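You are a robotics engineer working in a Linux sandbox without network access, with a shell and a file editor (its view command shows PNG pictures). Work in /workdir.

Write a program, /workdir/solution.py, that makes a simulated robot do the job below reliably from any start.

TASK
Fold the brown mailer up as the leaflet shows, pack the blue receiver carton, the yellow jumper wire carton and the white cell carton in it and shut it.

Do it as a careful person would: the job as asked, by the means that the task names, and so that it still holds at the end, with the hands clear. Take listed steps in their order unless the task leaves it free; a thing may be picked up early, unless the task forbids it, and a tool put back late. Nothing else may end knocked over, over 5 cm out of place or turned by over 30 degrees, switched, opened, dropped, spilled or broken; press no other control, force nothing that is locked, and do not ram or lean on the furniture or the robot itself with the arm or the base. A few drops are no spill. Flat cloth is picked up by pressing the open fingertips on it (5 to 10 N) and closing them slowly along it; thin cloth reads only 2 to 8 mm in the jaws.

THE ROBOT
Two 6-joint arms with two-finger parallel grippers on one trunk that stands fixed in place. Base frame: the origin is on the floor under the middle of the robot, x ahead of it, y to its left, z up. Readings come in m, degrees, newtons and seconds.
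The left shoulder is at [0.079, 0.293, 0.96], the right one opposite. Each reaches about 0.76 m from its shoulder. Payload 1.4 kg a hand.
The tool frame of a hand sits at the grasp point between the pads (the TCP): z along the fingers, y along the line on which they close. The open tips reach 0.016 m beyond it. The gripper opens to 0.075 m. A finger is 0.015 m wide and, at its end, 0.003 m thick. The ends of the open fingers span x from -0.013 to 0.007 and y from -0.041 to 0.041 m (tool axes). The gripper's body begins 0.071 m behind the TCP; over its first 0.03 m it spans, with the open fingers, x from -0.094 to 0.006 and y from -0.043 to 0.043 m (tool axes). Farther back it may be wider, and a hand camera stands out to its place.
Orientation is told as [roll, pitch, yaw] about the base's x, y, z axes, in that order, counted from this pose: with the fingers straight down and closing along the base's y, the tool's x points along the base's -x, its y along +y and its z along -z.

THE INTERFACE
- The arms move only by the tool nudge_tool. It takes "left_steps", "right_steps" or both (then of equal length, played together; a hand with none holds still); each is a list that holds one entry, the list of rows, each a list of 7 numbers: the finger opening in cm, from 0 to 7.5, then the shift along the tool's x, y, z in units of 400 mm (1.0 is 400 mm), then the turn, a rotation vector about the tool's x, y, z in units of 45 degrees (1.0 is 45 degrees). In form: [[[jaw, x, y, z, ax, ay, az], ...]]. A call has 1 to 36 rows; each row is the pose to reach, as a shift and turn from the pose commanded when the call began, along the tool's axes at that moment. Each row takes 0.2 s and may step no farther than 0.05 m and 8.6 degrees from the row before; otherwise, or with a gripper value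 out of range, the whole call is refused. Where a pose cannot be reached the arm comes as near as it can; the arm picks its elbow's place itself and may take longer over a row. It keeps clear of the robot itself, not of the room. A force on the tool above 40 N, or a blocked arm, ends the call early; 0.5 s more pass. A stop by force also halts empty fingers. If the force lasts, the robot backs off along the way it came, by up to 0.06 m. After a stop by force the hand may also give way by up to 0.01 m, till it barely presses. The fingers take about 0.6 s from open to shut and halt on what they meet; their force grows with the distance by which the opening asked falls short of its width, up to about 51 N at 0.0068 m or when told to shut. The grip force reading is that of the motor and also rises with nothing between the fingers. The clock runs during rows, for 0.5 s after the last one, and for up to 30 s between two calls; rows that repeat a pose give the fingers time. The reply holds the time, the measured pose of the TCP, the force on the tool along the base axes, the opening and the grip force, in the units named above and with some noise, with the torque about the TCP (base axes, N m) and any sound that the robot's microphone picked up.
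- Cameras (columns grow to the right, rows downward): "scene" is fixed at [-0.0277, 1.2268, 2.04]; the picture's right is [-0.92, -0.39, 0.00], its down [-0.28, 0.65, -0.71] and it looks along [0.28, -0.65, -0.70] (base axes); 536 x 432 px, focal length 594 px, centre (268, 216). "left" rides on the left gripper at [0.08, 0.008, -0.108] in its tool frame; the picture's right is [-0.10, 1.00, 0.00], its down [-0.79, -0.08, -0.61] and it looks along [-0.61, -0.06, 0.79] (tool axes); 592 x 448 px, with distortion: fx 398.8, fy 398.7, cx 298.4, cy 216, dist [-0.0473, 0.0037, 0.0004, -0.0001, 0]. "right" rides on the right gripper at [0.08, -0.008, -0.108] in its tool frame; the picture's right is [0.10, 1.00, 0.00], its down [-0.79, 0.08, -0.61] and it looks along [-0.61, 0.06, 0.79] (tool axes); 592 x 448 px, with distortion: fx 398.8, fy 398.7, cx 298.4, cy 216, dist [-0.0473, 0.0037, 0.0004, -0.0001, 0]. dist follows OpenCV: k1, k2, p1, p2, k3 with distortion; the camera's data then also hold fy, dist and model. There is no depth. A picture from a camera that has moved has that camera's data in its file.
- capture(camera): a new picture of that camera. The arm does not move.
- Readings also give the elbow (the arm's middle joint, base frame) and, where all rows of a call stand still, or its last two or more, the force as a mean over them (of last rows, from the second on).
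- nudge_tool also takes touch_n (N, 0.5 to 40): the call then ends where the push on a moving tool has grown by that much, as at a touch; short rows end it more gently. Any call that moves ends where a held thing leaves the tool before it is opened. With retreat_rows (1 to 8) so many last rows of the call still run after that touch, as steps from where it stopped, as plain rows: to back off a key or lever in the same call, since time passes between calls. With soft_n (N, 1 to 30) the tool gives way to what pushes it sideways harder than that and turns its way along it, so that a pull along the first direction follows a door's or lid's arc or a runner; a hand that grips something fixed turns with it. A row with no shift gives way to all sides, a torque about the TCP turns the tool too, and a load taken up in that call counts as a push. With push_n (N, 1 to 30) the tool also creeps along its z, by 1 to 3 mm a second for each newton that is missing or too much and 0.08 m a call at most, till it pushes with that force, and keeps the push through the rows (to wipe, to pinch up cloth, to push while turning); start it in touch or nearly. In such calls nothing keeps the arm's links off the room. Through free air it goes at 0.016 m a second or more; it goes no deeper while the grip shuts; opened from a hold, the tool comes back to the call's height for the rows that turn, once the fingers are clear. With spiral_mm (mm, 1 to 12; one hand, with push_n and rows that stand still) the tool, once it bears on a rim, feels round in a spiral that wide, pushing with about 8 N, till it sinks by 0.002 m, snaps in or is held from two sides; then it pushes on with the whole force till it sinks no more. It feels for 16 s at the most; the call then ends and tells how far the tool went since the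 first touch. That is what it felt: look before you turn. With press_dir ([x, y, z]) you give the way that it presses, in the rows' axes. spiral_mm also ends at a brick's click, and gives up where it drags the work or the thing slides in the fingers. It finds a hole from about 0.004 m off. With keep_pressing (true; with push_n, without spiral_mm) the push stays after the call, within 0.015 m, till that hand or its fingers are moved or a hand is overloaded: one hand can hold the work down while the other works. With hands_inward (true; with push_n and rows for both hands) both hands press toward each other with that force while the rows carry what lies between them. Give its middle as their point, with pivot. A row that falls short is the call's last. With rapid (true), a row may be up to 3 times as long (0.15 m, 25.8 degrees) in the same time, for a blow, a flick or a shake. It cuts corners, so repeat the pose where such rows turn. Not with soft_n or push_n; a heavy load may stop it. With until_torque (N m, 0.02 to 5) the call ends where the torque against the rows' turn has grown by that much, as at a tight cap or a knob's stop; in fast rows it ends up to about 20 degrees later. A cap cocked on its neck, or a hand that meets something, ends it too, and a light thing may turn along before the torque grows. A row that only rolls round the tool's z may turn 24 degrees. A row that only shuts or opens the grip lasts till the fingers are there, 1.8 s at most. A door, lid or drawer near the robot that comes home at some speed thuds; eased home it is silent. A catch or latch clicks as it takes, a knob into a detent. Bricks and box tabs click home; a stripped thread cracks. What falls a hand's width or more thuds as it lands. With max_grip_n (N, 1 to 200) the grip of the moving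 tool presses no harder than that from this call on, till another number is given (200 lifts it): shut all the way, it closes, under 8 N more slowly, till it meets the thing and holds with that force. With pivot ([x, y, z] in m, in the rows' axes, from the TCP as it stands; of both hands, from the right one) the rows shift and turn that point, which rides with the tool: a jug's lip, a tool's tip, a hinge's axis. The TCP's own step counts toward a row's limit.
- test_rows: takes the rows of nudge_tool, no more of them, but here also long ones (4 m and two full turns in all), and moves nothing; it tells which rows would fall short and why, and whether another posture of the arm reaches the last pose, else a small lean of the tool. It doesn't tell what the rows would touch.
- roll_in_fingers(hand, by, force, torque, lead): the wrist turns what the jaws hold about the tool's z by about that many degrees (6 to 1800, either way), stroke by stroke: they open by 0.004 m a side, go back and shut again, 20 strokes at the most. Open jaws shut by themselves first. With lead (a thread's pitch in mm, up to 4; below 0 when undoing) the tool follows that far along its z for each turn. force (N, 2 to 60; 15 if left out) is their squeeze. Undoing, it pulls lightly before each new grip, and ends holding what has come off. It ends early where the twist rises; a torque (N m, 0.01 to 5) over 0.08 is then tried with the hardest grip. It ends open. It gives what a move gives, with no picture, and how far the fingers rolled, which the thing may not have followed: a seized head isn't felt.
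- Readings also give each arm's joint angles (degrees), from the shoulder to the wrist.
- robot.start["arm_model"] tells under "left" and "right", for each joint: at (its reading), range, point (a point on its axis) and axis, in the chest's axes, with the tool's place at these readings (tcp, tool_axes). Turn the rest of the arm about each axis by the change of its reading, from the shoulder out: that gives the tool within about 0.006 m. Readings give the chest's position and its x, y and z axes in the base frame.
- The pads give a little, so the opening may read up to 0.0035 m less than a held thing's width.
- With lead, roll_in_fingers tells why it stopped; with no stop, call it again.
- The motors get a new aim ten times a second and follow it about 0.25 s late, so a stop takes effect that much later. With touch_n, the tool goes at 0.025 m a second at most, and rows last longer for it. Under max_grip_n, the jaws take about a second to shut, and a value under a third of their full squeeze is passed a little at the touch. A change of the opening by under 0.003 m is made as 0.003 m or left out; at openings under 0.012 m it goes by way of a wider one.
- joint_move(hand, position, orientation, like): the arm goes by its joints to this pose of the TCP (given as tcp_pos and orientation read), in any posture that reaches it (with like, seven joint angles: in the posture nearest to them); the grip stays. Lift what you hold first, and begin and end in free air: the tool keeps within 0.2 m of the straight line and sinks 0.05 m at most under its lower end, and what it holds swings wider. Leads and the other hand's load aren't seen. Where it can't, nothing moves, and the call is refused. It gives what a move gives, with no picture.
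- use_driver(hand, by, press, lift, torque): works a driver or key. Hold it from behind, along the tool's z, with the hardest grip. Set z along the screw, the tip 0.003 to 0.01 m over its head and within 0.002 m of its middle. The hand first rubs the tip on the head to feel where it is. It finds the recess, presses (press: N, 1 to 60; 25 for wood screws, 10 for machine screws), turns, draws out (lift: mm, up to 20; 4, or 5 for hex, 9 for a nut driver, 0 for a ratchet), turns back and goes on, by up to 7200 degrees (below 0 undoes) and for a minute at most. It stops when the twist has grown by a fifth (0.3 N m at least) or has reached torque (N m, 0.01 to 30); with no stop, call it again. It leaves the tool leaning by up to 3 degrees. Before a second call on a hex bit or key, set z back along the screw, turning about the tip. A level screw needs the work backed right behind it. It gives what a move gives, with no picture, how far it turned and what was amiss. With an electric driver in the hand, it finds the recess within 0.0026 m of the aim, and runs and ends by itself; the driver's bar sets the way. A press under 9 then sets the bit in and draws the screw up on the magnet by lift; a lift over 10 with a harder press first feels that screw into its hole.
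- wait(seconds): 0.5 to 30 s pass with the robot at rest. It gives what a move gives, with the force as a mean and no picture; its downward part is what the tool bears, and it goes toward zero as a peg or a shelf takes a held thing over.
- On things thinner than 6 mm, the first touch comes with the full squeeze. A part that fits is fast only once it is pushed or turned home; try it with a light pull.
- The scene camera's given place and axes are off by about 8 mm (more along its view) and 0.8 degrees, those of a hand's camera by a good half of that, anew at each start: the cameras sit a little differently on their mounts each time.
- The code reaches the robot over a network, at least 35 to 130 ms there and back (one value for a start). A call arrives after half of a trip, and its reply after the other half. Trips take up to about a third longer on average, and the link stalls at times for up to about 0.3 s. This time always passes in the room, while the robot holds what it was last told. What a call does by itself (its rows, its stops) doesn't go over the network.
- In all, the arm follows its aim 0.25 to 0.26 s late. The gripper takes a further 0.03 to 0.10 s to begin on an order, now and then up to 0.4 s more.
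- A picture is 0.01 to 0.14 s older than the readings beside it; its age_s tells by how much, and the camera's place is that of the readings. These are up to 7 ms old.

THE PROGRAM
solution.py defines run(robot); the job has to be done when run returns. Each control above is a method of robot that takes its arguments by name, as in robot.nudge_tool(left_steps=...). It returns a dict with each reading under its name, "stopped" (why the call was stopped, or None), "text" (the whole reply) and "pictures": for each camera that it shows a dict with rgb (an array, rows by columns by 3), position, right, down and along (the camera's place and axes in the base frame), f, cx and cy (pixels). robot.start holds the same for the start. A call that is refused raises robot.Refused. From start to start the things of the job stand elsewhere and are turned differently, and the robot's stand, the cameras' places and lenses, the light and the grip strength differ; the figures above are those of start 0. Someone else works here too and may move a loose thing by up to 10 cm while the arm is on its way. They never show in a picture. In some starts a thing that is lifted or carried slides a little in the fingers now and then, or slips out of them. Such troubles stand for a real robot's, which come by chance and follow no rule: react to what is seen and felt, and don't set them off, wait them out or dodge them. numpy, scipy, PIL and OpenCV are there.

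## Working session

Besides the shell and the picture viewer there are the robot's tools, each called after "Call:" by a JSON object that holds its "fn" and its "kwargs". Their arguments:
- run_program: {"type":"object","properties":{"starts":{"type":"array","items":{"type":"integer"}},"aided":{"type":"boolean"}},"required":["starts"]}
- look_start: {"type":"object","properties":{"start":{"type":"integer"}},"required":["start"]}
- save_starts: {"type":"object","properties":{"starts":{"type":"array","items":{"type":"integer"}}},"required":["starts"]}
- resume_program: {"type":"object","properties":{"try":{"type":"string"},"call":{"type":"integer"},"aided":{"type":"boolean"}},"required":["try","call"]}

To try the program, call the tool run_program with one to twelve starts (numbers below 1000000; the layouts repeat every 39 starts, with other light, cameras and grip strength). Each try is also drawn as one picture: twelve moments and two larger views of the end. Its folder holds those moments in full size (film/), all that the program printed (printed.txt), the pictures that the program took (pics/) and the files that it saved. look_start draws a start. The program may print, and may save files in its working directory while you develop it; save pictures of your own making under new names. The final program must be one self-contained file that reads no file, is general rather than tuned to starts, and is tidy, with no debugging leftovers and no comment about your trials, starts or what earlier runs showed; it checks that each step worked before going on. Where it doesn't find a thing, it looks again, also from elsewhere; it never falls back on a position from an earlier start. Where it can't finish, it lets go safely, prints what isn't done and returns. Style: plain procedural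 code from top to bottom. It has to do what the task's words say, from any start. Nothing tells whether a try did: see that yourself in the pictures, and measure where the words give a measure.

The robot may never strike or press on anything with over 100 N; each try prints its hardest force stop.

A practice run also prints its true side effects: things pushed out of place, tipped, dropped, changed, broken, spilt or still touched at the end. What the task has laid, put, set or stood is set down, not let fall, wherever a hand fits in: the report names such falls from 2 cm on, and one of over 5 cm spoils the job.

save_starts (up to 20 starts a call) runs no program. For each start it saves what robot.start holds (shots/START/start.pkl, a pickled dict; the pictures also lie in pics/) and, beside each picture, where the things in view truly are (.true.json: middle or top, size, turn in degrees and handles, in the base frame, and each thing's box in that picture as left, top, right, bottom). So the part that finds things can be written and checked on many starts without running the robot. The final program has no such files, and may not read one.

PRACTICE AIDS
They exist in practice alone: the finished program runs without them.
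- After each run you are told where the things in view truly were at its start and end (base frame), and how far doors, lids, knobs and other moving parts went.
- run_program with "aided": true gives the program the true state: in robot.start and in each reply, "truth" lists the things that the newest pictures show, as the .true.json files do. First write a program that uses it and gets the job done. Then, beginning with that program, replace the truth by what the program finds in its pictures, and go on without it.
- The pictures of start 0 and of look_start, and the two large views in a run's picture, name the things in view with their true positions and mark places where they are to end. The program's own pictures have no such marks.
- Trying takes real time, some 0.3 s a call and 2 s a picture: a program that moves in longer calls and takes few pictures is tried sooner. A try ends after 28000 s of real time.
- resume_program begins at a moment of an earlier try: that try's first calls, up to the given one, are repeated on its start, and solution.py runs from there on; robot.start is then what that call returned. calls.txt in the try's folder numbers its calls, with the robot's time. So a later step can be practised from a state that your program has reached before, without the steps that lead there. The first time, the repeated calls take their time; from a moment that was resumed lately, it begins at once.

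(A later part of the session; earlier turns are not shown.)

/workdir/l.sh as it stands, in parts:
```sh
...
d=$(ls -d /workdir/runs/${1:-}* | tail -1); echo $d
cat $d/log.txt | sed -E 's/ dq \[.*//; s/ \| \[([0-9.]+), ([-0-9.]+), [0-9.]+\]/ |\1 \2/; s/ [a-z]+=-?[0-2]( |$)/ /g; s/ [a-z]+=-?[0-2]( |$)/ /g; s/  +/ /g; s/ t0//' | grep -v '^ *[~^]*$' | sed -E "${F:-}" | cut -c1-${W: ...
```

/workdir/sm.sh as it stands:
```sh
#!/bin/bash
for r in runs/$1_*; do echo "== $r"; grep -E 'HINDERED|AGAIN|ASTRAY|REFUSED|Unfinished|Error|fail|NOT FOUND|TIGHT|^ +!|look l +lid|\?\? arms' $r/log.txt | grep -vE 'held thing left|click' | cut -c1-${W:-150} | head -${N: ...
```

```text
truly, at the start (base frame, m): brown mailer middle [0.445, 0.165, 0.741], turned -142.0 degrees; blue receiver carton middle [0.335, -0.152, 0.748], turned -153.0 degrees; brown mailer inside top [0.448, 0.161, 0.743], turned -142.0 degrees; yellow jumper wire carton middle [0.429, -0.136, 0.748], turned 48.0 degrees; white cell carton middle [0.553, -0.133, 0.749], turned 88.0 degrees; brown mailer right outer wall middle [0.348, 0.09, 0.741], turned to -0.0 degrees (shut 90.0, open 0.0); brown mailer right front ear middle [0.306, 0.163, 0.741], turned to -0.0 degrees (shut 90.0, open 0.0); brown mailer right wall top middle [0.321, 0.068, 0.741], turned to -0.0 degrees (shut 90.0, open 0.0); brown mailer right inner wall middle [0.294, 0.047, 0.741], turned to -0.0 degrees (shut 90.0, open 0.0); brown mailer right back ear middle [0.409, 0.03, 0.741], turned to 0.0 degrees (shut 90.0, open 0.0); brown mailer front wall middle [0.393, 0.232, 0.741], turned to 0.0 degrees (shut 90.0, open 0.0); brown mailer back wall middle [0.498, 0.097, 0.741], turned to -0.0 degrees (shut 90.0, open 0.0); brown mailer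 right lid wing middle [0.468, -0.033, 0.741], turned to 0.0 degrees (shut 90.0, open 0.0); steel parts dish middle [0.18, -0.67, 0.781], turned 180.0 degrees; brown mailer left front ear middle [0.482, 0.299, 0.741], turned to -0.0 degrees (shut 90.0, open 0.0); brown mailer lid middle [0.549, 0.03, 0.741], turned to -0.0 degrees (shut 90.0, open 0.0)
truly, at the end (base frame, m): brown mailer left wall top middle [0.43, 0.241, 0.805], turned to 89.4 degrees (shut 90.0, open 0.0); brown mailer left outer wall middle [0.43, 0.244, 0.773], turned to 89.6 degrees (shut 90.0, open 0.0); brown mailer left lid wing middle [0.432, 0.232, 0.779], turned to 90.8 degrees (shut 90.0, open 0.0); brown mailer front wall middle [0.38, 0.15, 0.773], turned to 89.4 degrees (shut 90.0, open 0.0); brown mailer tuck flap middle [0.383, 0.15, 0.772], turned to 88.2 degrees (shut 90.0, open 0.0); brown mailer lid middle [0.435, 0.153, 0.802], turned to 91.4 degrees (shut 90.0, open 0.0); brown mailer back wall middle [0.488, 0.156, 0.773], turned to 91.0 degrees (shut 90.0, open 0.0); steel parts dish middle [0.18, -0.67, 0.781], turned 180.0 degrees; brown mailer right wall top middle [0.44, 0.065, 0.805], turned to 81.7 degrees (shut 90.0, open 0.0); brown mailer right inner wall middle [0.439, 0.069, 0.775], turned to 97.6 degrees (shut 90.0, open 0.0); brown mailer right outer wall middle [0.44, 0.062, 0.773], turned to 89.6 degrees (shut 90.0, open 0.0); top left desk drawer middle [0.051, -0.456, 0.618], slid to 0.0 (shut 0.0, open 0.33)
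truly, parts that move: brown mailer right outer wall turns from 90 (shut) to 0 (open) degrees: -0 at the start, -0 to 90.4 on the way, 89.6 at the end; brown mailer right front ear turns from 90 (shut) to 0 (open) degrees: -0 at the start, -2.7 to 148.3 on the way, 89.5 at the end; brown mailer right wall top turns from 90 (shut) to 0 (open) degrees: -0 at the start, -0.1 to 98.3 on the way, 81.7 at the end; brown mailer right inner wall turns from 90 (shut) to 0 (open) degrees: -0 at the start, -0 to 109.6 on the way, 97.6 at the end; brown mailer right back ear turns from 90 (shut) to 0 (open) degrees: 0 at the start, -33.1 to 159.6 on the way, 89.9 at the end; brown mailer front wall turns from 90 (shut) to 0 (open) degrees: 0 at the start, 0 to 135.9 on the way, 89.4 at the end; brown mailer back wall turns from 90 (shut) to 0 (open) degrees: -0 at the start, -0 to 148.2 on the way, 91 at the end; brown mailer right lid wing turns from 90 (shut) to 0 (open) degrees: 0 at the start, -0.6 to 152.4 on the way, 90.9 at the end

start 434: the program ran to its end; ended at 1623 s after 747 calls; force stops 0; side effects: none; picture: runs/139_start434/film.png
truly, at the start (base frame, m): brown mailer middle [0.434, -0.049, 0.741], turned 15.0 degrees; blue receiver carton middle [0.327, -0.236, 0.748], turned -110.0 degrees; brown mailer inside top [0.433, -0.045, 0.743], turned 15.0 degrees; yellow jumper wire carton middle [0.587, -0.237, 0.748], turned 64.0 degrees; white cell carton middle [0.493, -0.215, 0.749], turned -70.0 degrees; brown mailer left lid wing middle [0.291, 0.088, 0.741], turned to 0.0 degrees (shut 90.0, open 0.0); brown mailer left back ear middle [0.305, 0.003, 0.741], turned to 0.0 degrees (shut 90.0, open 0.0); brown mailer left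 front ear middle [0.348, -0.159, 0.741], turned to -0.0 degrees (shut 90.0, open 0.0); brown mailer left outer wall middle [0.316, -0.081, 0.741], turned to -0.0 degrees (shut 90.0, open 0.0); brown mailer left wall top middle [0.282, -0.09, 0.741], turned to 0.0 degrees (shut 90.0, open 0.0); brown mailer lid middle [0.39, 0.115, 0.741], turned to -0.0 degrees (shut 90.0, open 0.0); brown mailer back wall middle [0.412, 0.034, 0.741], turned to -0.0 degrees (shut 90.0, open 0.0); brown mailer left inner wall middle [0.249, -0.099, 0.741], turned to 0.0 degrees (shut 90.0, open 0.0); brown mailer front wall middle [0.456, -0.131, 0.741], turned to 0.0 degrees (shut 90.0, open 0.0); brown mailer tuck flap middle [0.37, 0.192, 0.741], turned to -0.0 degrees (shut 90.0, open 0.0); brown mailer right lid wing middle [0.489, 0.141, 0.741], turned to 0.0 degrees (shut 90.0, open 0.0)
truly, at the end (base frame, m): brown mailer left wall top middle [0.437, 0.236, 0.805], turned to 86.5 degrees (shut 90.0, open 0.0); brown mailer left outer wall middle [0.436, 0.24, 0.773], turned to 89.6 degrees (shut 90.0, open 0.0); brown mailer left lid wing middle [0.438, 0.228, 0.779], turned to 90.6 degrees (shut 90.0, open 0.0); brown mailer front wall middle [0.385, 0.147, 0.773], turned to 89.3 degrees (shut 90.0, open 0.0); brown mailer tuck flap middle [0.388, 0.147, 0.772], turned to 88.2 degrees (shut 90.0, open 0.0); brown mailer lid middle [0.44, 0.149, 0.802], turned to 91.4 degrees (shut 90.0, open 0.0); brown mailer back wall middle [0.493, 0.15, 0.773], turned to 91.0 degrees (shut 90.0, open 0.0); brown mailer right wall top middle [0.442, 0.061, 0.805], turned to 81.5 degrees (shut 90.0, open 0.0); brown mailer right inner wall middle [0.442, 0.065, 0.775], turned to 97.8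 degrees (shut 90.0, open 0.0); brown mailer right outer wall middle [0.442, 0.058, 0.773], turned to 89.6 degrees (shut 90.0, open 0.0); orange t-shirt middle [0.485, 0.65, 0.742], its own corners (two of the hem, then the upper outer ends) [[0.242, 0.8, 0.742], [0.265, 0.468, 0.742], [0.617, 0.406, 0.743], [0.582, 0.91, 0.743]], the middle of its top edge [0.687, 0.664, 0.742], 100% lying open; steel parts dish middle [0.08, -0.72, 0.781], turned 180.0 degrees
truly, parts that move: brown mailer left lid wing turns from 90 (shut) to 0 (open) degrees: 0 at the start, -1.8 to 152.7 on the way, 90.6 at the end; brown mailer left back ear turns from 90 (shut) to 0 (open) degrees: 0 at the start, -27.3 to 152.8 on the way, 89.5 at the end; brown mailer left front ear turns from 90 (shut) to 0 (open) degrees: -0 at the start, -5.9 to 146.8 on the way, 89.5 at the end; brown mailer left outer wall turns from 90 (shut) to 0 (open) degrees: -0 at the start, -0 to 90.4 on the way, 89.6 at the end; brown mailer left wall top turns from 90 (shut) to 0 (open) degrees: 0 at the start, -0.1 to 99.1 on the way, 86.5 at the end; brown mailer lid turns from 90 (shut) to 0 (open) degrees: -0 at the start, -4.3 to 91.5 on the way, 91.4 at the end; brown mailer back wall turns from 90 (shut) to 0 (open) degrees: -0 at the start, -0 to 146.2 on the way, 91 at the end; brown mailer left inner wall turns from 90 (shut) to 0 (open) degrees: 0 at the start, 0 to 110.1 on the way, 92.8 at the end

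start 435: the program ran to its end; ended at 1782 s after 775 calls; force stops 0; side effects: none; picture: runs/139_start435/film.png
truly, at the start (base frame, m): brown mailer middle [0.426, 0.15, 0.741], turned -60.0 degrees; blue receiver carton middle [0.699, -0.058, 0.748], turned 132.0 degrees; brown mailer inside top [0.43, 0.152, 0.743], turned -60.0 degrees; yellow jumper wire carton middle [0.389, -0.077, 0.748], turned 21.0 degrees; white cell carton middle [0.673, -0.163, 0.749], turned -166.0 degrees; brown mailer left front ear middle [0.298, 0.204, 0.741], turned to -0.0 degrees (shut 90.0, open 0.0); brown mailer left outer wall middle [0.365, 0.256, 0.741], turned to -0.0 degrees (shut 90.0, open 0.0); brown mailer left wall top middle [0.347, 0.287, 0.741], turned to 0.0 degrees (shut 90.0, open 0.0); brown mailer front wall middle [0.353, 0.108, 0.741], turned to 0.0 degrees (shut 90.0, open 0.0); brown mailer left inner wall middle [0.33, 0.316, 0.741], turned to 0.0 degrees (shut 90.0, open 0.0); brown mailer left back ear middle [0.443, 0.289, 0.741], turned to 0.0 degrees (shut 90.0, open 0.0); brown mailer back wall middle [0.501, 0.193, 0.741], turned to -0.0 degrees (shut 90.0, open 0.0); brown mailer right front ear middle [0.409, 0.012, 0.741], turned to -0.0 degrees (shut 90.0, open 0.0); brown mailer right outer wall middle [0.488, 0.044, 0.741], turned to -0.0 degrees (shut 90.0, open 0.0); brown mailer left lid wing middle [0.522, 0.324, 0.741], turned to 0.0 degrees (shut 90.0, open 0.0); brown mailer right inner wall middle [0.523, -0.015, 0.741], turned to 0.0 degrees (shut 90.0, open 0.0)
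truly, at the end (base frame, m): brown mailer middle [0.433, 0.152, 0.741], turned -88.0 degrees; brown mailer left wall top middle [0.43, 0.239, 0.805], turned to 88.6 degrees (shut 90.0, open 0.0); brown mailer left outer wall middle [0.43, 0.243, 0.773], turned to 89.6 degrees (shut 90.0, open 0.0); brown mailer left lid wing middle [0.432, 0.231, 0.779], turned to 91.2 degrees (shut 90.0, open 0.0); brown mailer front wall middle [0.379, 0.15, 0.773], turned to 89.4 degrees (shut 90.0, open 0.0); brown mailer tuck flap middle [0.382, 0.15, 0.772], turned to 88.1 degrees (shut 90.0, open 0.0); brown mailer lid middle [0.434, 0.152, 0.802], turned to 91.5 degrees (shut 90.0, open 0.0); steel parts dish middle [0.18, -0.62, 0.781], turned 180.0 degrees; brown mailer back wall middle [0.487, 0.154, 0.773], turned to 91.0 degrees (shut 90.0, open 0.0); brown mailer right wall top middle [0.436, 0.064, 0.805], turned to 81.2 degrees (shut 90.0, open 0.0); brown mailer right inner wall middle [0.436, 0.068, 0.775], turned to 98.1 degrees (shut 90.0, open 0.0); top left desk drawer middle [0.051, -0.406, 0.618], slid to 0.0 (shut 0.0, open 0.33); brown mailer right outer wall middle [0.437, 0.061, 0.773], turned to 89.6 degrees (shut 90.0, open 0.0)
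truly, parts that move: brown mailer left front ear turns from 90 (shut) to 0 (open) degrees: -0 at the start, -3.9 to 152.7 on the way, 89.5 at the end; brown mailer left outer wall turns from 90 (shut) to 0 (open) degrees: -0 at the start, -0 to 90.4 on the way, 89.6 at the end; brown mailer left wall top turns from 90 (shut) to 0 (open) degrees: 0 at the start, -0.1 to 99.3 on the way, 88.6 at the end; brown mailer front wall turns from 90 (shut) to 0 (open) degrees: 0 at the start, 0 to 136.6 on the way, 89.4 at the end; brown mailer left inner wall turns from 90 (shut) to 0 (open) degrees: 0 at the start, 0 to 106.6 on the way, 90.8 at the end; brown mailer left back ear turns from 90 (shut) to 0 (open) degrees: 0 at the start, -28.3 to 149.5 on the way, 89.5 at the end; brown mailer back wall turns from 90 (shut) to 0 (open) degrees: -0 at the start, -0 to 147.2 on the way, 91 at the end; brown mailer right front ear turns from 90 (shut) to 0 (open) degrees: -0 at the start, -3.9 to 149.9 on the way, 89.5 at the end

start 436: the program ran to its end; ended at 1783 s after 804 calls; force stops 0; side effects: none; picture: runs/139_start436/film.png
truly, at the start (base frame, m): brown mailer middle [0.398, 0.17, 0.741], turned -115.0 degrees; blue receiver carton middle [0.376, -0.078, 0.748], turned 147.0 degrees; brown mailer inside top [0.401, 0.168, 0.743], turned -115.0 degrees; yellow jumper wire carton middle [0.465, -0.124, 0.748], turned 33.0 degrees; white cell carton middle [0.617, -0.127, 0.749], turned 66.0 degrees; brown mailer front wall middle [0.32, 0.205, 0.741], turned to 0.0 degrees (shut 90.0, open 0.0); brown mailer right front ear middle [0.275, 0.103, 0.741], turned to -0.0 degrees (shut 90.0, open 0.0); brown mailer right outer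 wall middle [0.347, 0.058, 0.741], turned to -0.0 degrees (shut 90.0, open 0.0); brown mailer left front ear middle [0.367, 0.306, 0.741], turned to -0.0 degrees (shut 90.0, open 0.0); brown mailer back wall middle [0.476, 0.134, 0.741], turned to -0.0 degrees (shut 90.0, open 0.0); brown mailer left outer wall middle [0.449, 0.281, 0.741], turned to -0.0 degrees (shut 90.0, open 0.0); brown mailer right wall top middle [0.332, 0.027, 0.741], turned to 0.0 degrees (shut 90.0, open 0.0); brown mailer right back ear middle [0.428, 0.034, 0.741], turned to 0.0 degrees (shut 90.0, open 0.0); brown mailer left wall top middle [0.463, 0.313, 0.741], turned to 0.0 degrees (shut 90.0, open 0.0); brown mailer left back ear middle [0.52, 0.236, 0.741], turned to 0.0 degrees (shut 90.0, open 0.0); brown mailer right inner wall middle [0.318, -0.005, 0.741], turned to 0.0 degrees (shut 90.0, open 0.0)
truly, at the end (base frame, m): brown mailer middle [0.443, 0.151, 0.741], turned -89.0 degrees; brown mailer left wall top middle [0.441, 0.239, 0.805], turned to 88.9 degrees (shut 90.0, open 0.0); brown mailer left outer wall middle [0.441, 0.242, 0.773], turned to 89.6 degrees (shut 90.0, open 0.0); brown mailer left lid wing middle [0.443, 0.231, 0.779], turned to 89.0 degrees (shut 90.0, open 0.0); brown mailer front wall middle [0.388, 0.15, 0.773], turned to 89.4 degrees (shut 90.0, open 0.0); brown mailer tuck flap middle [0.391, 0.15, 0.772], turned to 88.2 degrees (shut 90.0, open 0.0); brown mailer lid middle [0.443, 0.151, 0.802], turned to 91.4 degrees (shut 90.0, open 0.0); brown mailer back wall middle [0.496, 0.152, 0.773], turned to 91.0 degrees (shut 90.0, open 0.0); brown mailer right wall top middle [0.444, 0.063, 0.805], turned to 80.4 degrees (shut 90.0, open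 0.0); brown mailer right inner wall middle [0.444, 0.067, 0.775], turned to 98.9 degrees (shut 90.0, open 0.0); brown mailer right outer wall middle [0.444, 0.06, 0.773], turned to 89.6 degrees (shut 90.0, open 0.0); top left desk drawer middle [0.001, -0.406, 0.618], slid to 0.0 (shut 0.0, open 0.33)
truly, parts that move: brown mailer front wall turns from 90 (shut) to 0 (open) degrees: 0 at the start, 0 to 138.5 on the way, 89.4 at the end; brown mailer right front ear turns from 90 (shut) to 0 (open) degrees: -0 at the start, -7.4 to 146.5 on the way, 89.5 at the end; brown mailer right outer wall turns from 90 (shut) to 0 (open) degrees: -0 at the start, -0 to 90.4 on the way, 89.6 at the end; brown mailer left front ear turns from 90 (shut) to 0 (open) degrees: -0 at the start, -7.4 to 148.9 on the way, 89.5 at the end; brown mailer back wall turns from 90 (shut) to 0 (open) degrees: -0 at the start, -0 to 147.2 on the way, 91 at the end; brown mailer left outer wall turns from 90 (shut) to 0 (open) degrees: -0 at the start, -0 to 90.4 on the way, 89.6 at the end; brown mailer right wall top turns from 90 (shut) to 0 (open) degrees: 0 at the start, 0 to 97.9 on the way, 80.4 at the end; brown mailer right back ear turns from 90 (shut) to 0 (open) degrees: 0 at the start, -28.6 to 165.5 on the way, 90 at the end

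start 458: the program ran to its end; ended at 1976 s after 866 calls; force stops 0; side effects: none; picture: runs/139_start458/film.png
truly, at the start (base frame, m): brown mailer middle [0.444, 0.202, 0.741], turned 136.0 degrees; blue receiver carton middle [0.327, -0.177, 0.748], turned -70.0 degrees; brown mailer inside top [0.442, 0.199, 0.743], turned 136.0 degrees; yellow jumper wire carton middle [0.407, -0.099, 0.748], turned 5.0 degrees; white cell carton middle [0.527, -0.062, 0.749], turned -151.0 degrees; brown mailer right lid wing middle [0.253, 0.15, 0.741], turned to 0.0 degrees (shut 90.0, open 0.0); brown mailer right back ear middle [0.306, 0.218, 0.741], turned to 0.0 degrees (shut 90.0, open 0.0); brown mailer lid middle [0.327, 0.079, 0.741], turned to -0.0 degrees (shut 90.0, open 0.0); brown mailer back wall middle [0.385, 0.14, 0.741], turned to -0.0 degrees (shut 90.0, open 0.0); brown mailer tuck flap middle [0.272, 0.021, 0.741], turned to -0.0 degrees (shut 90.0, open 0.0); brown mailer left lid wing middle [0.401, 0.008, 0.741], turned to 0.0 degrees (shut 90.0, open 0.0); brown mailer right outer wall middle [0.356, 0.287, 0.741], turned to -0.0 degrees (shut 90.0, open 0.0); brown mailer right wall top middle [0.33, 0.311, 0.741], turned to 0.0 degrees (shut 90.0, open 0.0); brown mailer right inner wall middle [0.306, 0.334, 0.741], turned to 0.0 degrees (shut 90.0, open 0.0); brown mailer left back ear middle [0.467, 0.064, 0.741], turned to 0.0 degrees (shut 90.0, open 0.0); brown mailer right front ear middle [0.422, 0.34, 0.741], turned to -0.0 degrees (shut 90.0, open 0.0)
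truly, at the end (base frame, m): brown mailer middle [0.431, 0.149, 0.741], turned -88.0 degrees; brown mailer left wall top middle [0.429, 0.236, 0.805], turned to 90.1 degrees (shut 90.0, open 0.0); brown mailer left outer wall middle [0.429, 0.24, 0.773], turned to 89.6 degrees (shut 90.0, open 0.0); brown mailer left lid wing middle [0.43, 0.226, 0.779], turned to 94.2 degrees (shut 90.0, open 0.0); brown mailer front wall middle [0.377, 0.147, 0.773], turned to 89.4 degrees (shut 90.0, open 0.0); brown mailer tuck flap middle [0.38, 0.147, 0.772], turned to 88.1 degrees (shut 90.0, open 0.0); brown mailer lid middle [0.432, 0.149, 0.802], turned to 91.5 degrees (shut 90.0, open 0.0); wing nut middle [0.13, -0.602, 0.784], turned 180.0 degrees; steel parts dish middle [0.13, -0.62, 0.781], turned 180.0 degrees; brown mailer back wall middle [0.485, 0.15, 0.773], turned to 91.0 degrees (shut 90.0, open 0.0); brown mailer right wall top middle [0.434, 0.061, 0.805], turned to 87.8 degrees (shut 90.0, open 0.0); brown mailer right inner wall middle [0.434, 0.065, 0.774], turned to 91.5 degrees (shut 90.0, open 0.0); brown mailer right outer wall middle [0.434, 0.058, 0.773], turned to 89.6 degrees (shut 90.0, open 0.0); top left desk drawer middle [0.001, -0.406, 0.618], slid to 0.0 (shut 0.0, open 0.33)
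truly, parts that move: brown mailer right lid wing turns from 90 (shut) to 0 (open) degrees: 0 at the start, -0.3 to 149.4 on the way, 89.1 at the end; brown mailer right back ear turns from 90 (shut) to 0 (open) degrees: 0 at the start, -32.2 to 157.7 on the way, 89.5 at the end; brown mailer lid turns from 90 (shut) to 0 (open) degrees: -0 at the start, -4.1 to 91.5 on the way, 91.5 at the end; brown mailer back wall turns from 90 (shut) to 0 (open) degrees: -0 at the start, -0 to 148 on the way, 91 at the end; brown mailer tuck flap turns from 90 (shut) to 0 (open) degrees: -0 at the start, -0 to 123.2 on the way, 88.1 at the end; brown mailer left lid wing turns from 90 (shut) to 0 (open) degrees: 0 at the start, -0.7 to 157.3 on the way, 94.2 at the end; brown mailer right outer wall turns from 90 (shut) to 0 (open) degrees: -0 at the start, -0.6 to 90.4 on the way, 89.6 at the end; brown mailer right wall top turns from 90 (shut) to 0 (open) degrees: 0 at the start, -0.1 to 98.5 on the way, 87.8 at the end

start 460: the program ran to its end; ended at 1905 s after 885 calls; force stops 0; side effects: none; picture: runs/139_start460/film.png
truly, at the start (base frame, m): brown mailer middle [0.426, 0.21, 0.741], turned 35.0 degrees; blue receiver carton middle [0.318, -0.034, 0.748], turned 93.0 degrees; brown mailer inside top [0.424, 0.214, 0.743], turned 35.0 degrees; yellow jumper wire carton middle [0.399, -0.125, 0.748], turned -51.0 degrees; white cell carton middle [0.486, -0.119, 0.749], turned 3.0 degrees; brown mailer left back ear middle [0.287, 0.215, 0.741], turned to 0.0 degrees (shut 90.0, open 0.0); brown mailer left outer wall middle [0.326, 0.14, 0.741], turned to -0.0 degrees (shut 90.0, open 0.0); brown mailer left wall top middle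 [0.298, 0.119, 0.741], turned to 0.0 degrees (shut 90.0, open 0.0); brown mailer left front ear middle [0.384, 0.077, 0.741], turned to -0.0 degrees (shut 90.0, open 0.0); brown mailer left inner wall middle [0.27, 0.1, 0.741], turned to 0.0 degrees (shut 90.0, open 0.0); brown mailer left lid wing middle [0.244, 0.289, 0.741], turned to 0.0 degrees (shut 90.0, open 0.0); brown mailer back wall middle [0.376, 0.28, 0.741], turned to -0.0 degrees (shut 90.0, open 0.0); brown mailer lid middle [0.328, 0.349, 0.741], turned to -0.0 degrees (shut 90.0, open 0.0); brown mailer front wall middle [0.475, 0.141, 0.741], turned to 0.0 degrees (shut 90.0, open 0.0); brown mailer tuck flap middle [0.282, 0.414, 0.741], turned to 0.0 degrees (shut 90.0, open 0.0); brown mailer right back ear middle [0.468, 0.343, 0.741], turned to 0.0 degrees (shut 90.0, open 0.0)
truly, at the end (base frame, m): brown mailer middle [0.409, 0.181, 0.741], turned -106.0 degrees; brown mailer left front ear middle [0.404, 0.274, 0.772], turned to 89.5 degrees (shut 90.0, open 0.0); brown mailer left wall top middle [0.433, 0.265, 0.805], turned to 89.3 degrees (shut 90.0, open 0.0); brown mailer front wall middle [0.356, 0.196, 0.773], turned to 89.4 degrees (shut 90.0, open 0.0); brown mailer tuck flap middle [0.359, 0.195, 0.772], turned to 88.2 degrees (shut 90.0, open 0.0); brown mailer left lid wing middle [0.432, 0.257, 0.779], turned to 89.3 degrees (shut 90.0, open 0.0); brown mailer left outer wall middle [0.434, 0.268, 0.773], turned to 89.6 degrees (shut 90.0, open 0.0); brown mailer lid middle [0.409, 0.181, 0.802], turned to 91.4 degrees (shut 90.0, open 0.0); brown mailer right wall top middle [0.384, 0.097, 0.805], turned to 81.0 degrees (shut 90.0, open 0.0); brown mailer back wall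 middle [0.46, 0.166, 0.773], turned to 91.0 degrees (shut 90.0, open 0.0); brown mailer right inner wall middle [0.385, 0.1, 0.775], turned to 98.3 degrees (shut 90.0, open 0.0); steel parts dish middle [0.13, -0.62, 0.781], turned 180.0 degrees; brown mailer right outer wall middle [0.383, 0.094, 0.773], turned to 89.6 degrees (shut 90.0, open 0.0); nut middle [0.15, -0.638, 0.778], turned -170.0 degrees; top left desk drawer middle [0.001, -0.406, 0.618], slid to 0.0 (shut 0.0, open 0.33)
truly, parts that move: brown mailer left back ear turns from 90 (shut) to 0 (open) degrees: 0 at the start, -27.9 to 151.3 on the way, 89.5 at the end; brown mailer left outer wall turns from 90 (shut) to 0 (open) degrees: -0 at the start, -0 to 90.4 on the way, 89.6 at the end; brown mailer left wall top turns from 90 (shut) to 0 (open) degrees: 0 at the start, -0.1 to 99.4 on the way, 89.3 at the end; brown mailer left front ear turns from 90 (shut) to 0 (open) degrees: -0 at the start, -8.6 to 145.6 on the way, 89.5 at the end; brown mailer left inner wall turns from 90 (shut) to 0 (open) degrees: 0 at the start, -0.1 to 109.9 on the way, 90 at the end; brown mailer left lid wing turns from 90 (shut) to 0 (open) degrees: 0 at the start, -1.5 to 150.3 on the way, 89.3 at the end; brown mailer back wall turns from 90 (shut) to 0 (open) degrees: -0 at the start, -0 to 146.9 on the way, 91 at the end; brown mailer lid turns from 90 (shut) to 0 (open) degrees: -0 at the start, -4.3 to 91.5 on the way, 91.4 at the end
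```

```bash
cd /workdir && ./sm.sh 139; grep -v "  fit\|  carton" runs/139_start460/log.txt | cut -c1-200 | tail -32
```

```text
== runs/139_start427
look l  lid=96/91 tuck=82/88 err [ 1.3 -1.9] 0.7 moved [-4.  2.]
blue [-5. 45.] -177 0.751 0 |yellow [ -4. -50.] 179 0.751|white [-2. -5.] 1 0.752 0 es|CK parked 781
== runs/139_start428
look l  lid=96/91 tuck=109/88 err [ 2.  -1.5] -0.3 moved [-4.  2.]
blue [ 1. 48.] 1 0.751 0 est|yellow [ -0. -51.] -2 0.751 |white [ 4. -4.] 1 0.752 0 es|CK parked 793
== runs/139_start429
ASTRAY right [ 0.5  1.5 -2.5  1.7  0.1  0. ]
look l  lid=96/92 tuck=82/88 err [ 1.  -1.3] 0.3 moved [-4.  3.]
blue [ 1. 50.] -177 0.751 0 |yellow [  3. -48.] 2 0.751 0|white [ 2. -4.] -177 0.752 0|CK parked 820
== runs/139_start430
look l  lid=96/91 tuck=82/88 err [ 2.6 -1.7] 0.3 moved [-5.  3.]
blue [ 2. 50.] 1 0.751 0 est|yellow [ -3. -48.] -3 0.751 |white [ 1. -4.] 2 0.752 0 es|CK parked 814
== runs/139_start431
look l  lid=96/91 tuck=82/88 err [ 3.2 -4. ] 0.2 moved [-3.  1.]
blue [ 5. 45.] 178 0.751 0 e|yellow [  5. -48.] 2 0.751 0|white [ 6. -4.] -178 0.752 0|CK parked 844
== runs/139_start432
look l  lid=96/92 tuck=83/88 err [ 1.  -2.1] 0.4 moved [ 1. -1.]
blue [-4. 49.] 3 0.751 0 est|yellow [  1. -52.] -1 0.751 |white [-1. -4.] 0 0.752 0 es|CK parked 739
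== runs/139_start433
look l  lid=96/91 tuck=99/88 err [-0.2 -1.4] 0.2 moved [-4.  3.]
blue [-3. 47.] -174 0.751 0 |yellow [  0. -52.] -180 0.75|white [ 3. -7.] -178 0.752 0|CK parked 858
== runs/139_start434
look l  lid=95/91 tuck=87/88 err [ 1.6 -2.1] 0.2 moved [-1. -0.]
blue [ 2. 48.] 1 0.751 0 est|yellow [  1. -49.] 178 0.751|white [ 4. -2.] 1 0.752 0 es|CK parked 747
== runs/139_start435
TIGHT way right 4 0.01
TIGHT way right 4 0.008
look l  lid=96/92 tuck=97/88 err [ 0.9 -1.8] 0.2 moved [-4.  2.]
blue [-1. 43.] -178 0.751 0 |yellow [  4. -50.] 3 0.751 0|white [-1. -5.] -179 0.752 0|CK parked 775
== runs/139_start436
look l  lid=95/91 tuck=83/88 err [ 3.5 -2.3] -0.1 moved [-0. -0.]
blue [ 2. 51.] -177 0.751 0 |yellow [  3. -44.] 2 0.751 0|white [3. 0.] -177 0.752 0 e|CK parked 804
== runs/139_start458
look l  lid=96/92 tuck=83/88 err [ 3.  -3.7] 0.2 moved [-5. -0.]
blue [ 5. 48.] 1 0.751 0 est|yellow [ -2. -48.] 0 0.751 0|white [ 4. -3.] -178 0.752 0|CK parked 866
== runs/139_start460
ASTRAY right [ 0.6 -2.7  4.6 -0.3  0.1  0.4]
look l  lid=94/91 tuck=88/88 err [ 2.4 -0.6] 0.3 moved [1. 1.]
blue [-1. 47.] -177 0.751 0 |yellow [  0. -48.] 1 0.751 0|white [ 3. -3.] 2 0.752 0 es|CK parked 885
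    blue [-1. 47.] -177 0.751 0 est [-1. 46.] 3 age 0
    yellow [  0. -48.] 1 0.751 0 est [ -1. -49.] 1 age 0
    white [ 3. -3.] 2 0.752 0 est [ 2. -6.] 2 age 0
CK packed 727
look l   err [ 3.  -3.7] -0.4 moved [ 2. -2.]
look r   err [1.5 1.8] -0.1 moved [-3.  4.]
    r at [ 33.8 -41.6 123.5] goal [ 33.  -42.1 120. ] dq [ 0.2  1.6 -1.4 -2.5  1.7  0.9] F [-3.9, -6.3, 3.5]
flap fw=89 lbe=90 liw=90 low=90 lwt=90 ld=-4 rbe=90 riw=99 rlwg=152 row=90 rwt=81 | [0.434, 0.15, 0.741] -90.0 t0
look r  wing+=91/92 lid=-1/-2 err [2.6 1.7] -0.2 moved [ 1. -1.]
look l   err [3.4 1.1] 0.2 moved [ 1. -1.]
look l   err [3.3 1.7] 0.0 moved [-1. -0.]
    l at [ 33.2  42.2 120. ] goal [ 33.   42.1 120. ] dq [ 0.5  1.1  0.5 -2.7  1.6  1.2] F [-1.0, 2.8, 3.9]
flap fw=89 lbe=90 liw=90 llwg=150 low=90 lwt=90 ld=-4 rbe=90 riw=99 row=90 rwt=81 | [0.435, 0.146, 0.741] -90.0 t0
look l  wing-=89/90 lid=-1/-1 err [ 1.3 -1.2] -0.7 moved [-1. -3.]
CK wings 812
look l   err [ 2.6 -0.1] -0.4 moved [1. 1.]
hold l at [-39.5  96.7  63. ] goal [-35.  93.  66.] dq [-0.1  4.9  2.6 -0.2  8.1 -2.5] F [-1.7, 0.2, 20.7]
look r   err [3.4 0.4] -0.7 moved [1. 0.]
tuck pinched 0.0019
    r at [ 23.  -45.5 167.6] goal [ 28.9 -48.  167. ] dq [ 0.1  1.5 -1.6 -2.6  2.1 -2.1] F [-3.1, -3.3, 4.4]
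tuck bw=89 fw=89 lbe=90 liw=90 llwg=90 low=90 lwt=89 ld=4 riw=98 rlwg=92 rwt=81 tf=91 | [0.438, 0.147, 0.742] -88.0 t0
look r  tuck=43/46 lid=2/1 err [1.7 1.4] 0.1 moved [-29.  35.]
CK tuck 841
hold r at [-39.3 -96.4  62.1] goal [-35. -93.  66.] dq [-0.6  6.5  4.5  9.   3.4 -1.6] F [-2.5, -0.7, 19.6]
look l   err [ 2.7 -0.3] 0.0 moved [ 1. -1.]
    l at [-22.7  -5.1  83.3] goal [-25.1  -4.5  86.4] dq [-0.5  1.   1.   1.2  0.1 -0.2] F [-0.5, 0.0, 7.4]
l63 bw=91 fw=90 liw=90 llwg=89 lwt=89 ld=62 riw=98 rlwg=92 row=90 rwt=81 tf=123 | [0.408, 0.18, 0.741] -107.0 t0
    l at [-43.4  -4.3  64.6] goal [-45.   -4.5  68.3] dq [ 0.3  3.5  2.5 -0.5  3.7  0.9] F [0.1, 2.0, 15.1]
pressed fw=89 lfe=90 liw=90 llwg=89 lwt=89 ld=91 riw=98 rlwg=92 row=90 rwt=81 tf=88 | [0.408, 0.181, 0.741] -106.0 t0
look l  lid=94/91 tuck=88/88 err [ 2.4 -0.6] 0.3 moved [1. 1.]
CK shut 883
CK parked 885
```

```bash
cd /workdir && for s in 427 458; do grep -E "^CK|rwt=|top\+" runs/139_start$s/log.txt | sed -E 's/ (bw|fw|lbe|lfe|rbe|rfe|low|row|ld|tf|llwg|rlwg)=[-0-9]+//g; s/\|.*//' | cut -c1-110 | tr '\n' ';' ; echo; echo; done; sed -n 1,243p src/e_sides.py; sed -n 288,330p src/e_sides.py
```

```text
CK found 44;CK placed 108;CK back 151;CK front 187;CK ears+ 267;under lwt=1 riw=4 rwt=4 ;CK lifted+ 293;r75 lwt=1 riw=13 rwt=60 ;r155 lwt=1 riw=57 rwt=98 ;j13 back=85.7 top+=68.7 inner+=108.1 w [0.0027, 0.0117] clicks 0;pinched back=85.7 top+=69.9 inner+=110.2 w [0.0027, 0.0084] clicks 0;CK astride+ 326;hard back=85.7 top+=70.0 inner+=110.1 w [0.0747, 0.0084] clicks 0;palm back=85.7 top+=73.4 inner+=106.8 w [0.0747, 0.009] clicks 0;eased back=85.7 top+=79.8 inner+=100.5 w [0.0747, 0.0099] clicks 2;home back=87.1 top+=79.9 inner+=100.4 w [0.0747, 0.0093] clicks 2;look r  inner+=96/99 top+=84/80 outer+=90/90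 err [-1.  -0.9] 0.0 moved [-2. -4.];CK right 340;flap riw=99 rwt=80 ;flap riw=99 rwt=80 ;CK ears- 404;under liw=3 lwt=4 riw=99 rwt=80 ;CK lifted- 418;r75 liw=11 lwt=68 riw=99 rwt=80 ;r155 liw=55 lwt=99 riw=99 rwt=80 ;j13 back=88.7 top+=80.0 inner+=99.3 top-=81.2 inner-=85.7 w [0.0213, 0.0027] clicks 0;pinched back=88.7 top+=80.0 inner+=99.3 top-=70.3 inner-=109.7 w [0.0087, 0.0027] clicks 0;CK astride- 443;hard back=88.7 top+=80.0 inner+=99.3 top-=70.9 inner-=109.2 w [0.0087, 0.0747] clicks 0;palm back=88.7 top+=80.0 inner+=99.3 top-=74.1 inner-=106.2 w [0.009, 0.0747] clicks 0;eased back=88.8 top+=80.0 inner+=99.3 top-=84.4 inner-=96.0 w [0.0099, 0.0747] clicks 2;home back=88.9 top+=80.0 inner+=99.3 top-=84.7 inner-=95.7 w [0.0093, 0.0747] clicks 2;CK left 457;down liw=95 lwt=84 riw=99 rwt=80 ;down liw=95 lwt=84 riw=99 rwt=80 ;down liw=95 lwt=84 riw=99 rwt=80 ;CK packed 620;flap liw=95 lwt=84 riw=99 rwt=80 ;flap liw=95 lwt=84 riw=99 rwt=80 ;CK wings 704;tuck liw=95 lwt=84 riw=99 rwt=80 ;CK tuck 735;l63 lwt=84 riw=99 rwt=80 ;pressed liw=95 lwt=84 riw=99 rwt=80 ;CK shut 779;CK parked 781;

CK found 36;CK placed 125;CK back 168;CK front 204;CK ears+ 281;under liw=1 lwt=1 riw=4 rwt=4 ;CK lifted+ 309;r75 lwt=1 riw=12 rwt=63 ;r155 lwt=1 riw=55 rwt=98 ;j13 back=86.4 top+=81.2 inner+=98.1 w [0.0025, 0.0133] clicks 2;pinched back=88.0 top+=82.6 inner+=97.9 w [0.0025, 0.0086] clicks 2;CK astride+ 347;hard back=88.1 top+=82.6 inner+=97.8 w [0.0745, 0.0086] clicks 2;palm back=88.1 top+=84.8 inner+=95.7 w [0.0745, 0.009] clicks 2;eased back=88.1 top+=87.6 inner+=92.8 w [0.0745, 0.0101] clicks 2;home back=88.1 top+=88.0 inner+=92.5 w [0.0745, 0.0094] clicks 2;look r  inner+=96/91 top+=84/88 outer+=90/90 err [0.4 0.1] -0.4 moved [-3. -4.];CK right 361;flap lwt=1 riw=91 rwt=88 ;flap lwt=1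 riw=91 rwt=88 ;CK ears- 423;under liw=3 lwt=4 riw=91 rwt=88 ;CK lifted- 436;r75 liw=10 lwt=68 riw=91 rwt=88 ;r155 liw=54 lwt=99 riw=91 rwt=88 ;j13 back=88.8 top+=87.9 inner+=91.4 top-=82.7 inner-=84.3 w [0.0212, 0.0025] clicks 0;pinched back=88.8 top+=87.9 inner+=91.4 top-=70.0 inner-=110.1 w [0.0083, 0.0025] clicks 0;CK astride- 465;hard back=88.8 top+=87.9 inner+=91.4 top-=70.1 inner-=110.1 w [0.0083, 0.0745] clicks 0;palm back=88.9 top+=87.9 inner+=91.4 top-=72.7 inner-=107.5 w [0.009, 0.0745] clicks 0;eased back=88.9 top+=87.9 inner+=91.4 top-=91.4 inner-=89.1 w [0.0104, 0.0745] clicks 2;home back=88.9 top+=87.9 inner+=91.4 top-=91.7 inner-=88.7 w [0.0094, 0.0745] clicks 2;CK left 479;down liw=89 lwt=90 riw=92 rwt=88 ;down liw=89 lwt=90 riw=92 rwt=88 ;down liw=89 lwt=90 riw=92 rwt=88 ;CK packed 707;flap liw=89 lwt=90 riw=92 rwt=88 ;flap liw=89 lwt=90 riw=92 rwt=88 ;CK wings 790;tuck liw=89 lwt=90 riw=92 rwt=88 ;CK tuck 823;l63 liw=89 lwt=90 riw=92 rwt=88 ;pressed liw=89 lwt=90 riw=92 rwt=88 ;CK shut 864;CK parked 866;

# --------------------------------------------------------------- the sides
# Here the lid points ahead.

HOLDS = {"right": ((0.435, 0.155, 0.066), (0.44, 0.15, 0.044)), "left": ((0.42, 0.10, 0.044), (0.44, 0.15, 0.044))}
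ROLLED = {"front ear": 89.5, "back ear": 89.5, "outer": 89.6, "top": 84.0, "inner": 96.0}


def way_on(hand, bench, direction):
    return bench[:3, :3] @ mirror(hand) @ direction


def beside(hand):
    travel(hand, hand_at(hand, bench_of(), (0, 0.22, 0.12), 45, -15), 0.0)


def pinch(hand, pose, force=200):
    """Shuts the jaws, a second time if a jolt halts them, and tells how thick the thing between them is."""
    try:
        move({hand: [pose]}, jaw=0.0, rest=5, max_grip_n=force)
    except Hindered:
        move({hand: [pose]}, 0.05, 0.0, 5, max_grip_n=force)
    return world["reply"][hand + "_grip_width"]


def flap_stage(hand, bench, hinge, end, angle, radius, height, lean, pitch):
    """The shut fingers on the outside of a flap whose crease stands upright at the far (+1) or near (-1) end."""
    cos, sin = np.cos(np.radians(angle)), np.sin(np.radians(angle))
    proud = 0.0035 + 0.005 * abs(cos)
    point = end * (0.054 - radius * sin + proud * cos), hinge + radius * cos + proud * sin, height
    return hand_at(hand, bench, point, lean, pitch), way_on(hand, bench, (-end * cos, -sin, 0)), 0.0


def fold_flap(hand, stage, approach, top):
    """Folds a flap well past square and holds it there, so that it springs back to about square."""
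    go(hand, *approach, jaw=0.0, speed=0.12, rest=1)
    settle(hand)
    go(hand, stage(-10)[0], speed=0.08)
    swing(hand, [stage(angle) for angle in np.linspace(5, top, 12)], 1.5, 6)
    mark("flap", hand)
    ask("wait", seconds=20)
    go(hand, *[stage(angle)[0] for angle in np.linspace(top - 10, 62, 6)], backed_off(stage(62)[0], 0.07), speed=0.08)


def fold_back_ear(hand):
    """Folds the back ear in from the side, under the wing."""
    def stage(angle):
        height = np.interp(angle, (0, 80), (0.02, 0.03))
        give = 0.001 if world["rolled"] else np.interp(angle, (-10, 25, 70, 120), (0.006, 0.003, 0.004, 0.009))
        return flap_stage(hand, shifted(bench, give * bench[:3, 0]), 0.0873, 1, angle,
                          np.interp(angle, (-35, -10), (0.045, 0.037)), height,
                          np.interp(angle, (0, 90), (60, 52)), np.interp(angle, (0, 50, 130), (-5, -15, -40)))

    bench = held_for(hand)
    beside(hand)
    fold_flap(hand, stage, [backed_off(stage(-35)[0], 0.07), stage(-35)[0]], 149 if world["rolled"] else 168)
    world["angles"]["back ear" + SIGN[hand]] = 92.0


def fold_front_ear(hand):
    def stage(angle):
        pitch = np.interp(angle, (-20, 20, 90, 140), (-22, -27, -20, -12))
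        return flap_stage(hand, bench, 0.0873, -1, angle, 0.037, 0.036, 28, pitch)

    bench = held_for(hand)
    travel(hand, hand_at(hand, bench, (-0.05, 0.17, 0.12), 30, -25), 0.0)
    fold_flap(hand, stage, [shifted(stage(-20)[0], 0.045 * Z), stage(-20)[0]], 147)
    world["angles"]["front ear" + SIGN[hand]] = 90.0


def right_back_wall(hand):
    """Pushes the back wall upright from behind, under the wing."""
    def at(ahead, out=0.075):
        return hand_at(hand, bench, (ahead, out, 0.034), 70, -2, 0, (0.0065, 0, 0))

    bench = held_for(hand)
    beside(hand)
    go(hand, hand_at(hand, bench, (0.02, 0.19, 0.09), 50, -10), at(0.085, 0.16), at(0.085), jaw=0.0, rest=1)
    settle(hand)
    go(hand, at(0.062), (at(0.055), way_on(hand, bench, (-2, 0, 0))), speed=0.03, rest=2)
    mark("upright", hand)
    go(hand, at(0.07), at(0.075, 0.10), speed=0.03)
    go(hand, at(0.075, 0.16), hand_at(hand, bench, (0.02, 0.20, 0.09), 30, -5))
    world["angles"]["back"] = 87.0


def roll_stage(hand, bench, outer, rolled, lean, jaw=None, outside=None):
    """The inner fingertip on the inner wall, which has rolled so far on the outer wall."""
    def toward(angle):
        return np.array([np.cos(np.radians(angle)), np.sin(np.radians(angle))])

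    total = outer + rolled
    radius = np.interp(rolled, (100, 150), (0.042, 0.054))
    out, up = (np.array([0.0909, 0.0015]) + 0.063 * toward(outer) + 0.0067 * toward(outer + min(rolled, 90))
               + radius * toward(total) + 0.0025 * toward(total - 90))
    jaw = outside - out - 0.001 if jaw is None else jaw
    ahead, pitch = (np.interp(total, (60, 150), ends) for ends in ((0, 0.02), (-25, -44)))
    pose = hand_at(hand, bench, (ahead, out, up), lean, pitch, 0, (0.004, -jaw / 2 - 0.001, 0))
    return pose, swing_way(hand, bench, min(total, 185)), jaw


def palm_press(hand, bench, force, lean=0.0):
    """The pose astride a rolled wall in which the palm bears on its top, and the wrench for that."""
    pose = hand_at(hand, bench, (0.023, 0.087, 0.011), lean, -44)
    return pose, np.r_[-force * Z, np.cross(pose[:3, :3] @ (0.006, 0, -0.085), -force * Z)]


def tilt_under(hand, bench):
    """Has the holding hand tilt the mailer, and slips the outer finger under the raised edge of the side wall."""
    def low(out, up):
        return hand_at(hand, bench, (0, 0.2203 + out, up), 38, -20, 0, (0, 0.025, 0))

    holder, grip = OTHER[hand], arms[OTHER[hand]]["goal"]
    edge = bench @ frame(origin=mirror(holder) @ (0, 0.0909, 0))
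    tilted = edge @ frame(spin(X, 6.5 * SIDE[holder]), 0.003 * Z) @ np.linalg.inv(edge) @ grip
    travel(hand, low(0.014, 0.06), 0.05, rest=2)
    go(hand, low(0.014, 0.009), rest=1)
    settle(hand)
    go(holder, grip, blend(grip, tilted, 0.5), tilted, speed=0.02, rest=2)
    go(hand, low(-0.018, 0.009), speed=0.04, rest=1)
    go(holder, blend(grip, tilted, 0.5), grip, (grip, -8 * Z), speed=0.02, rest=1)
    mark("under", hand)


def lift_side(hand):
    """Swings a side wall up by its cut edge."""
    def lifted(angle, out=0.0):
        return hand_at(hand, bench, on_arc(0.0909, 0.111 + out, angle, 0, 0.0015), 48, -20, 0, (0, 0.025, 0))

    bench = held_for(hand)
    if angle_of("outer" + SIGN[hand]) < 10:
        tilt_under(hand, bench)
    else:
        travel(hand, lifted(10, 0.05), 0.05)
    go(hand, *[(lifted(a), swing_way(hand, bench, a)) for a in np.linspace(10, 88, 12)], speed=0.08, rest=2)
    go(hand, *[lifted(a) for a in np.linspace(88, 35, 6)], lifted(35, 0.045), speed=0.1)
    world["angles"]["outer" + SIGN[hand]] = 60.0
    world["clicks"] = 0


def roll_side(hand):
    """Rolls the inner wall down over the ears and pinches the two walls together.
    A wall that is already bent over is first raised by the outer finger."""
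    def stage(*values):
        return roll_stage(hand, bench, *values)

    def propped(angle, lean, jaw=0.075):
        ahead, pitch = (np.interp(lean, (10, 40), ends) for ends in ((0.012, -0.008), (-42, -28)))
        pose = hand_at(hand, bench, on_arc(0.0909, 0.05, angle, ahead, 0.0015), lean, pitch, 0, (0, jaw / 2, 0))
        return pose, swing_way(hand, bench, angle), jaw

    bench = held_for(hand)
    if hand in world["creased"]:
        raising = [propped(20, 58), propped(40, 52), propped(60, 44), propped(76, 36), propped(80, 28, 0.069),
                   propped(82, 20, 0.063), propped(84, 10, 0.057)]
        rolling = [(120, 0.1)]
    else:
        raising = [stage(30, 0, 55, 0), stage(45, 0, 55, 0), stage(60, 0, 48, 0), stage(75, 0, 40, 0),
                   stage(90, 0, 35, 0), stage(90, 15, 30, 0.015), stage(90, 30, 25, 0.02), stage(90, 45, 20, 0.03),
                   stage(90, 60, 15, 0.045), stage(90, 75, 8, 0.06)]
        rolling = [(90, 0.108), (105, 0.108), (120, 0.104)]
    first, _, opening = raising[0]
    travel(hand, shifted(backed_off(first, 0.06), 0.02 * Z), opening)
    go(hand, backed_off(first, 0.04), rest=1)
    go(hand, first, speed=0.08)
    force = swing(hand, raising[1:], 1, 6)
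    mark("r75", hand)
    world["creased"].append(hand)
    world["angles"].update({"outer" + SIGN[hand]: 68.0, "top" + SIGN[hand]: 52.0, "inner" + SIGN[hand]: 56.0})
    swing(hand, [stage(90, rolled, 0, None, outside) for rolled, outside in
                 (*rolling, (135, 0.097), (150, 0.095), (155, 0.095))], force, 8)
    mark("r155", hand)
    astride = palm_press(hand, bench, 0)[0]
    for jaw in (0.027, 0.02, 0.013):
        go(hand, (shifted(astride, way_on(hand, bench, (0, 0.004 - jaw / 2, 0))), -2 * Z), jaw=jaw, rest=2)
    fine("j13")
    if pinch(hand, astride) < 0.005:
        raise Hindered("the side wall isn't between the fingers")
    aside = (true_pose(hand) - astride)[:3, 3] @ bench[:3, 1]
    world["box"] = shifted(world["box"], aside * bench[:3, 1])
    go(hand, palm_press(hand, bench_of(), 5), rest=1)
    fine("pinched")


def latch(hand):
    """Rolls a side wall and presses it down with the palm till its tabs click into their slots."""
    roll_side(hand)
    checkpoint("astride" + SIGN[hand])
    free_front()
    bench = bench_of()
    for lean, press, squeeze in ((-5, 20, 10), (-7, 23, 14), (-2, 23, 5), (-5, 23, 8)):
        pinch(hand, palm_press(hand, bench, 0))
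        fine("hard")
        with suppress(Hindered):
            go(hand, palm_press(hand, bench, press, lean), rest=2)
        fine("palm")
        pinch(hand, palm_press(hand, bench, press, lean), squeeze)
        fine("eased")
        if world["clicks"]:
            pinch(hand, palm_press(hand, bench, 18), 20)
            fine("home")
            world["rolled"].append(hand)
            world["angles"].update({name + SIGN[hand]: angle for name, angle in ROLLED.items()}, front=89.0, back=89.0)
            break
    astride = palm_press(hand, bench, 0)[0]
    go(hand, astride, rest=1)
    go(hand, shifted(astride, 0.005 * Z), jaw=0.03, rest=3)
    go(hand, backed_off(shifted(astride, 0.03 * Z), 0.05), hand_at(hand, bench, (-0.06, 0.13, 0.13), 5, -30), speed=0.12)


def front_grip(hand, box, out, rise=0.0):
    """The hand astride the front wall, so far to its own side."""
    wall = box @ frame(spin(Z, 90)) @ frame(spin(Y, -2), (-0.054, 0, 0))
    return hand_at(hand, wall, (0, out + 0.4 * rise, 0.038 + rise), 0, -40, -90)


def reaches_front(hand, out, *boxes):
    return all(fits(hand, front_grip(hand, box, out, rise), 4) for box in boxes for rise in (0, 0.075))


def hold_front(hand, x, y, out=0.044):
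    """Pinches the front wall and takes the mailer to a place."""
    travel(hand, front_grip(hand, world["box"], out, 0.075), 0.036)
    grip = front_grip(hand, world["box"], out)
    go(hand, grip, speed=0.1, rest=1)
    settle(hand)
    world["holder"] = hand
    if not 0.0012 < pinch(hand, grip, 30) < 0.006:
        raise Hindered("the front wall isn't between the fingers")
    carry(hand, x, y)


def carry(hand, x, y):
    """Slides the mailer in the hand to a place, with its lid ahead, and holds it down there."""
    box, target = world["box"], flat_frame(x, y, -np.pi / 2)
    grip = np.linalg.inv(box) @ arms[hand]["goal"]
    shares = np.linspace(0, 1, 3 + int(gap(box, target)[1] / 10))
    path = [frame(blend(box, target, share)[:3, :3], blend(box, target, share ** 2)[:3, 3]) for share in shares]
    go(hand, *[shifted(stop @ grip, 0.004 * Z) for stop in path], speed=0.06, rest=1)
    settle(hand)
    go(hand, target @ grip, (target @ grip, -8 * Z), speed=0.03, rest=2)
    world.update(box=target, place=np.array([x, y]))


def fold_side(hand):
    sign = SIGN[hand]
    work(hand, fold_back_ear, ("back ear" + sign, "back"), 68)
    work(hand, fold_front_ear, ("front ear" + sign, "back ear" + sign, "back"), 68)
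    checkpoint("ears" + sign)
    if not world["rolled"]:
        work(hand, right_back_wall, ("back",), 81)
    work(hand, lift_side, ("outer" + sign,), 35)
    checkpoint("lifted" + sign)
    work(hand, latch, ("inner" + sign, "top" + sign, "outer" + sign), done=lambda: hand in world["rolled"])
```

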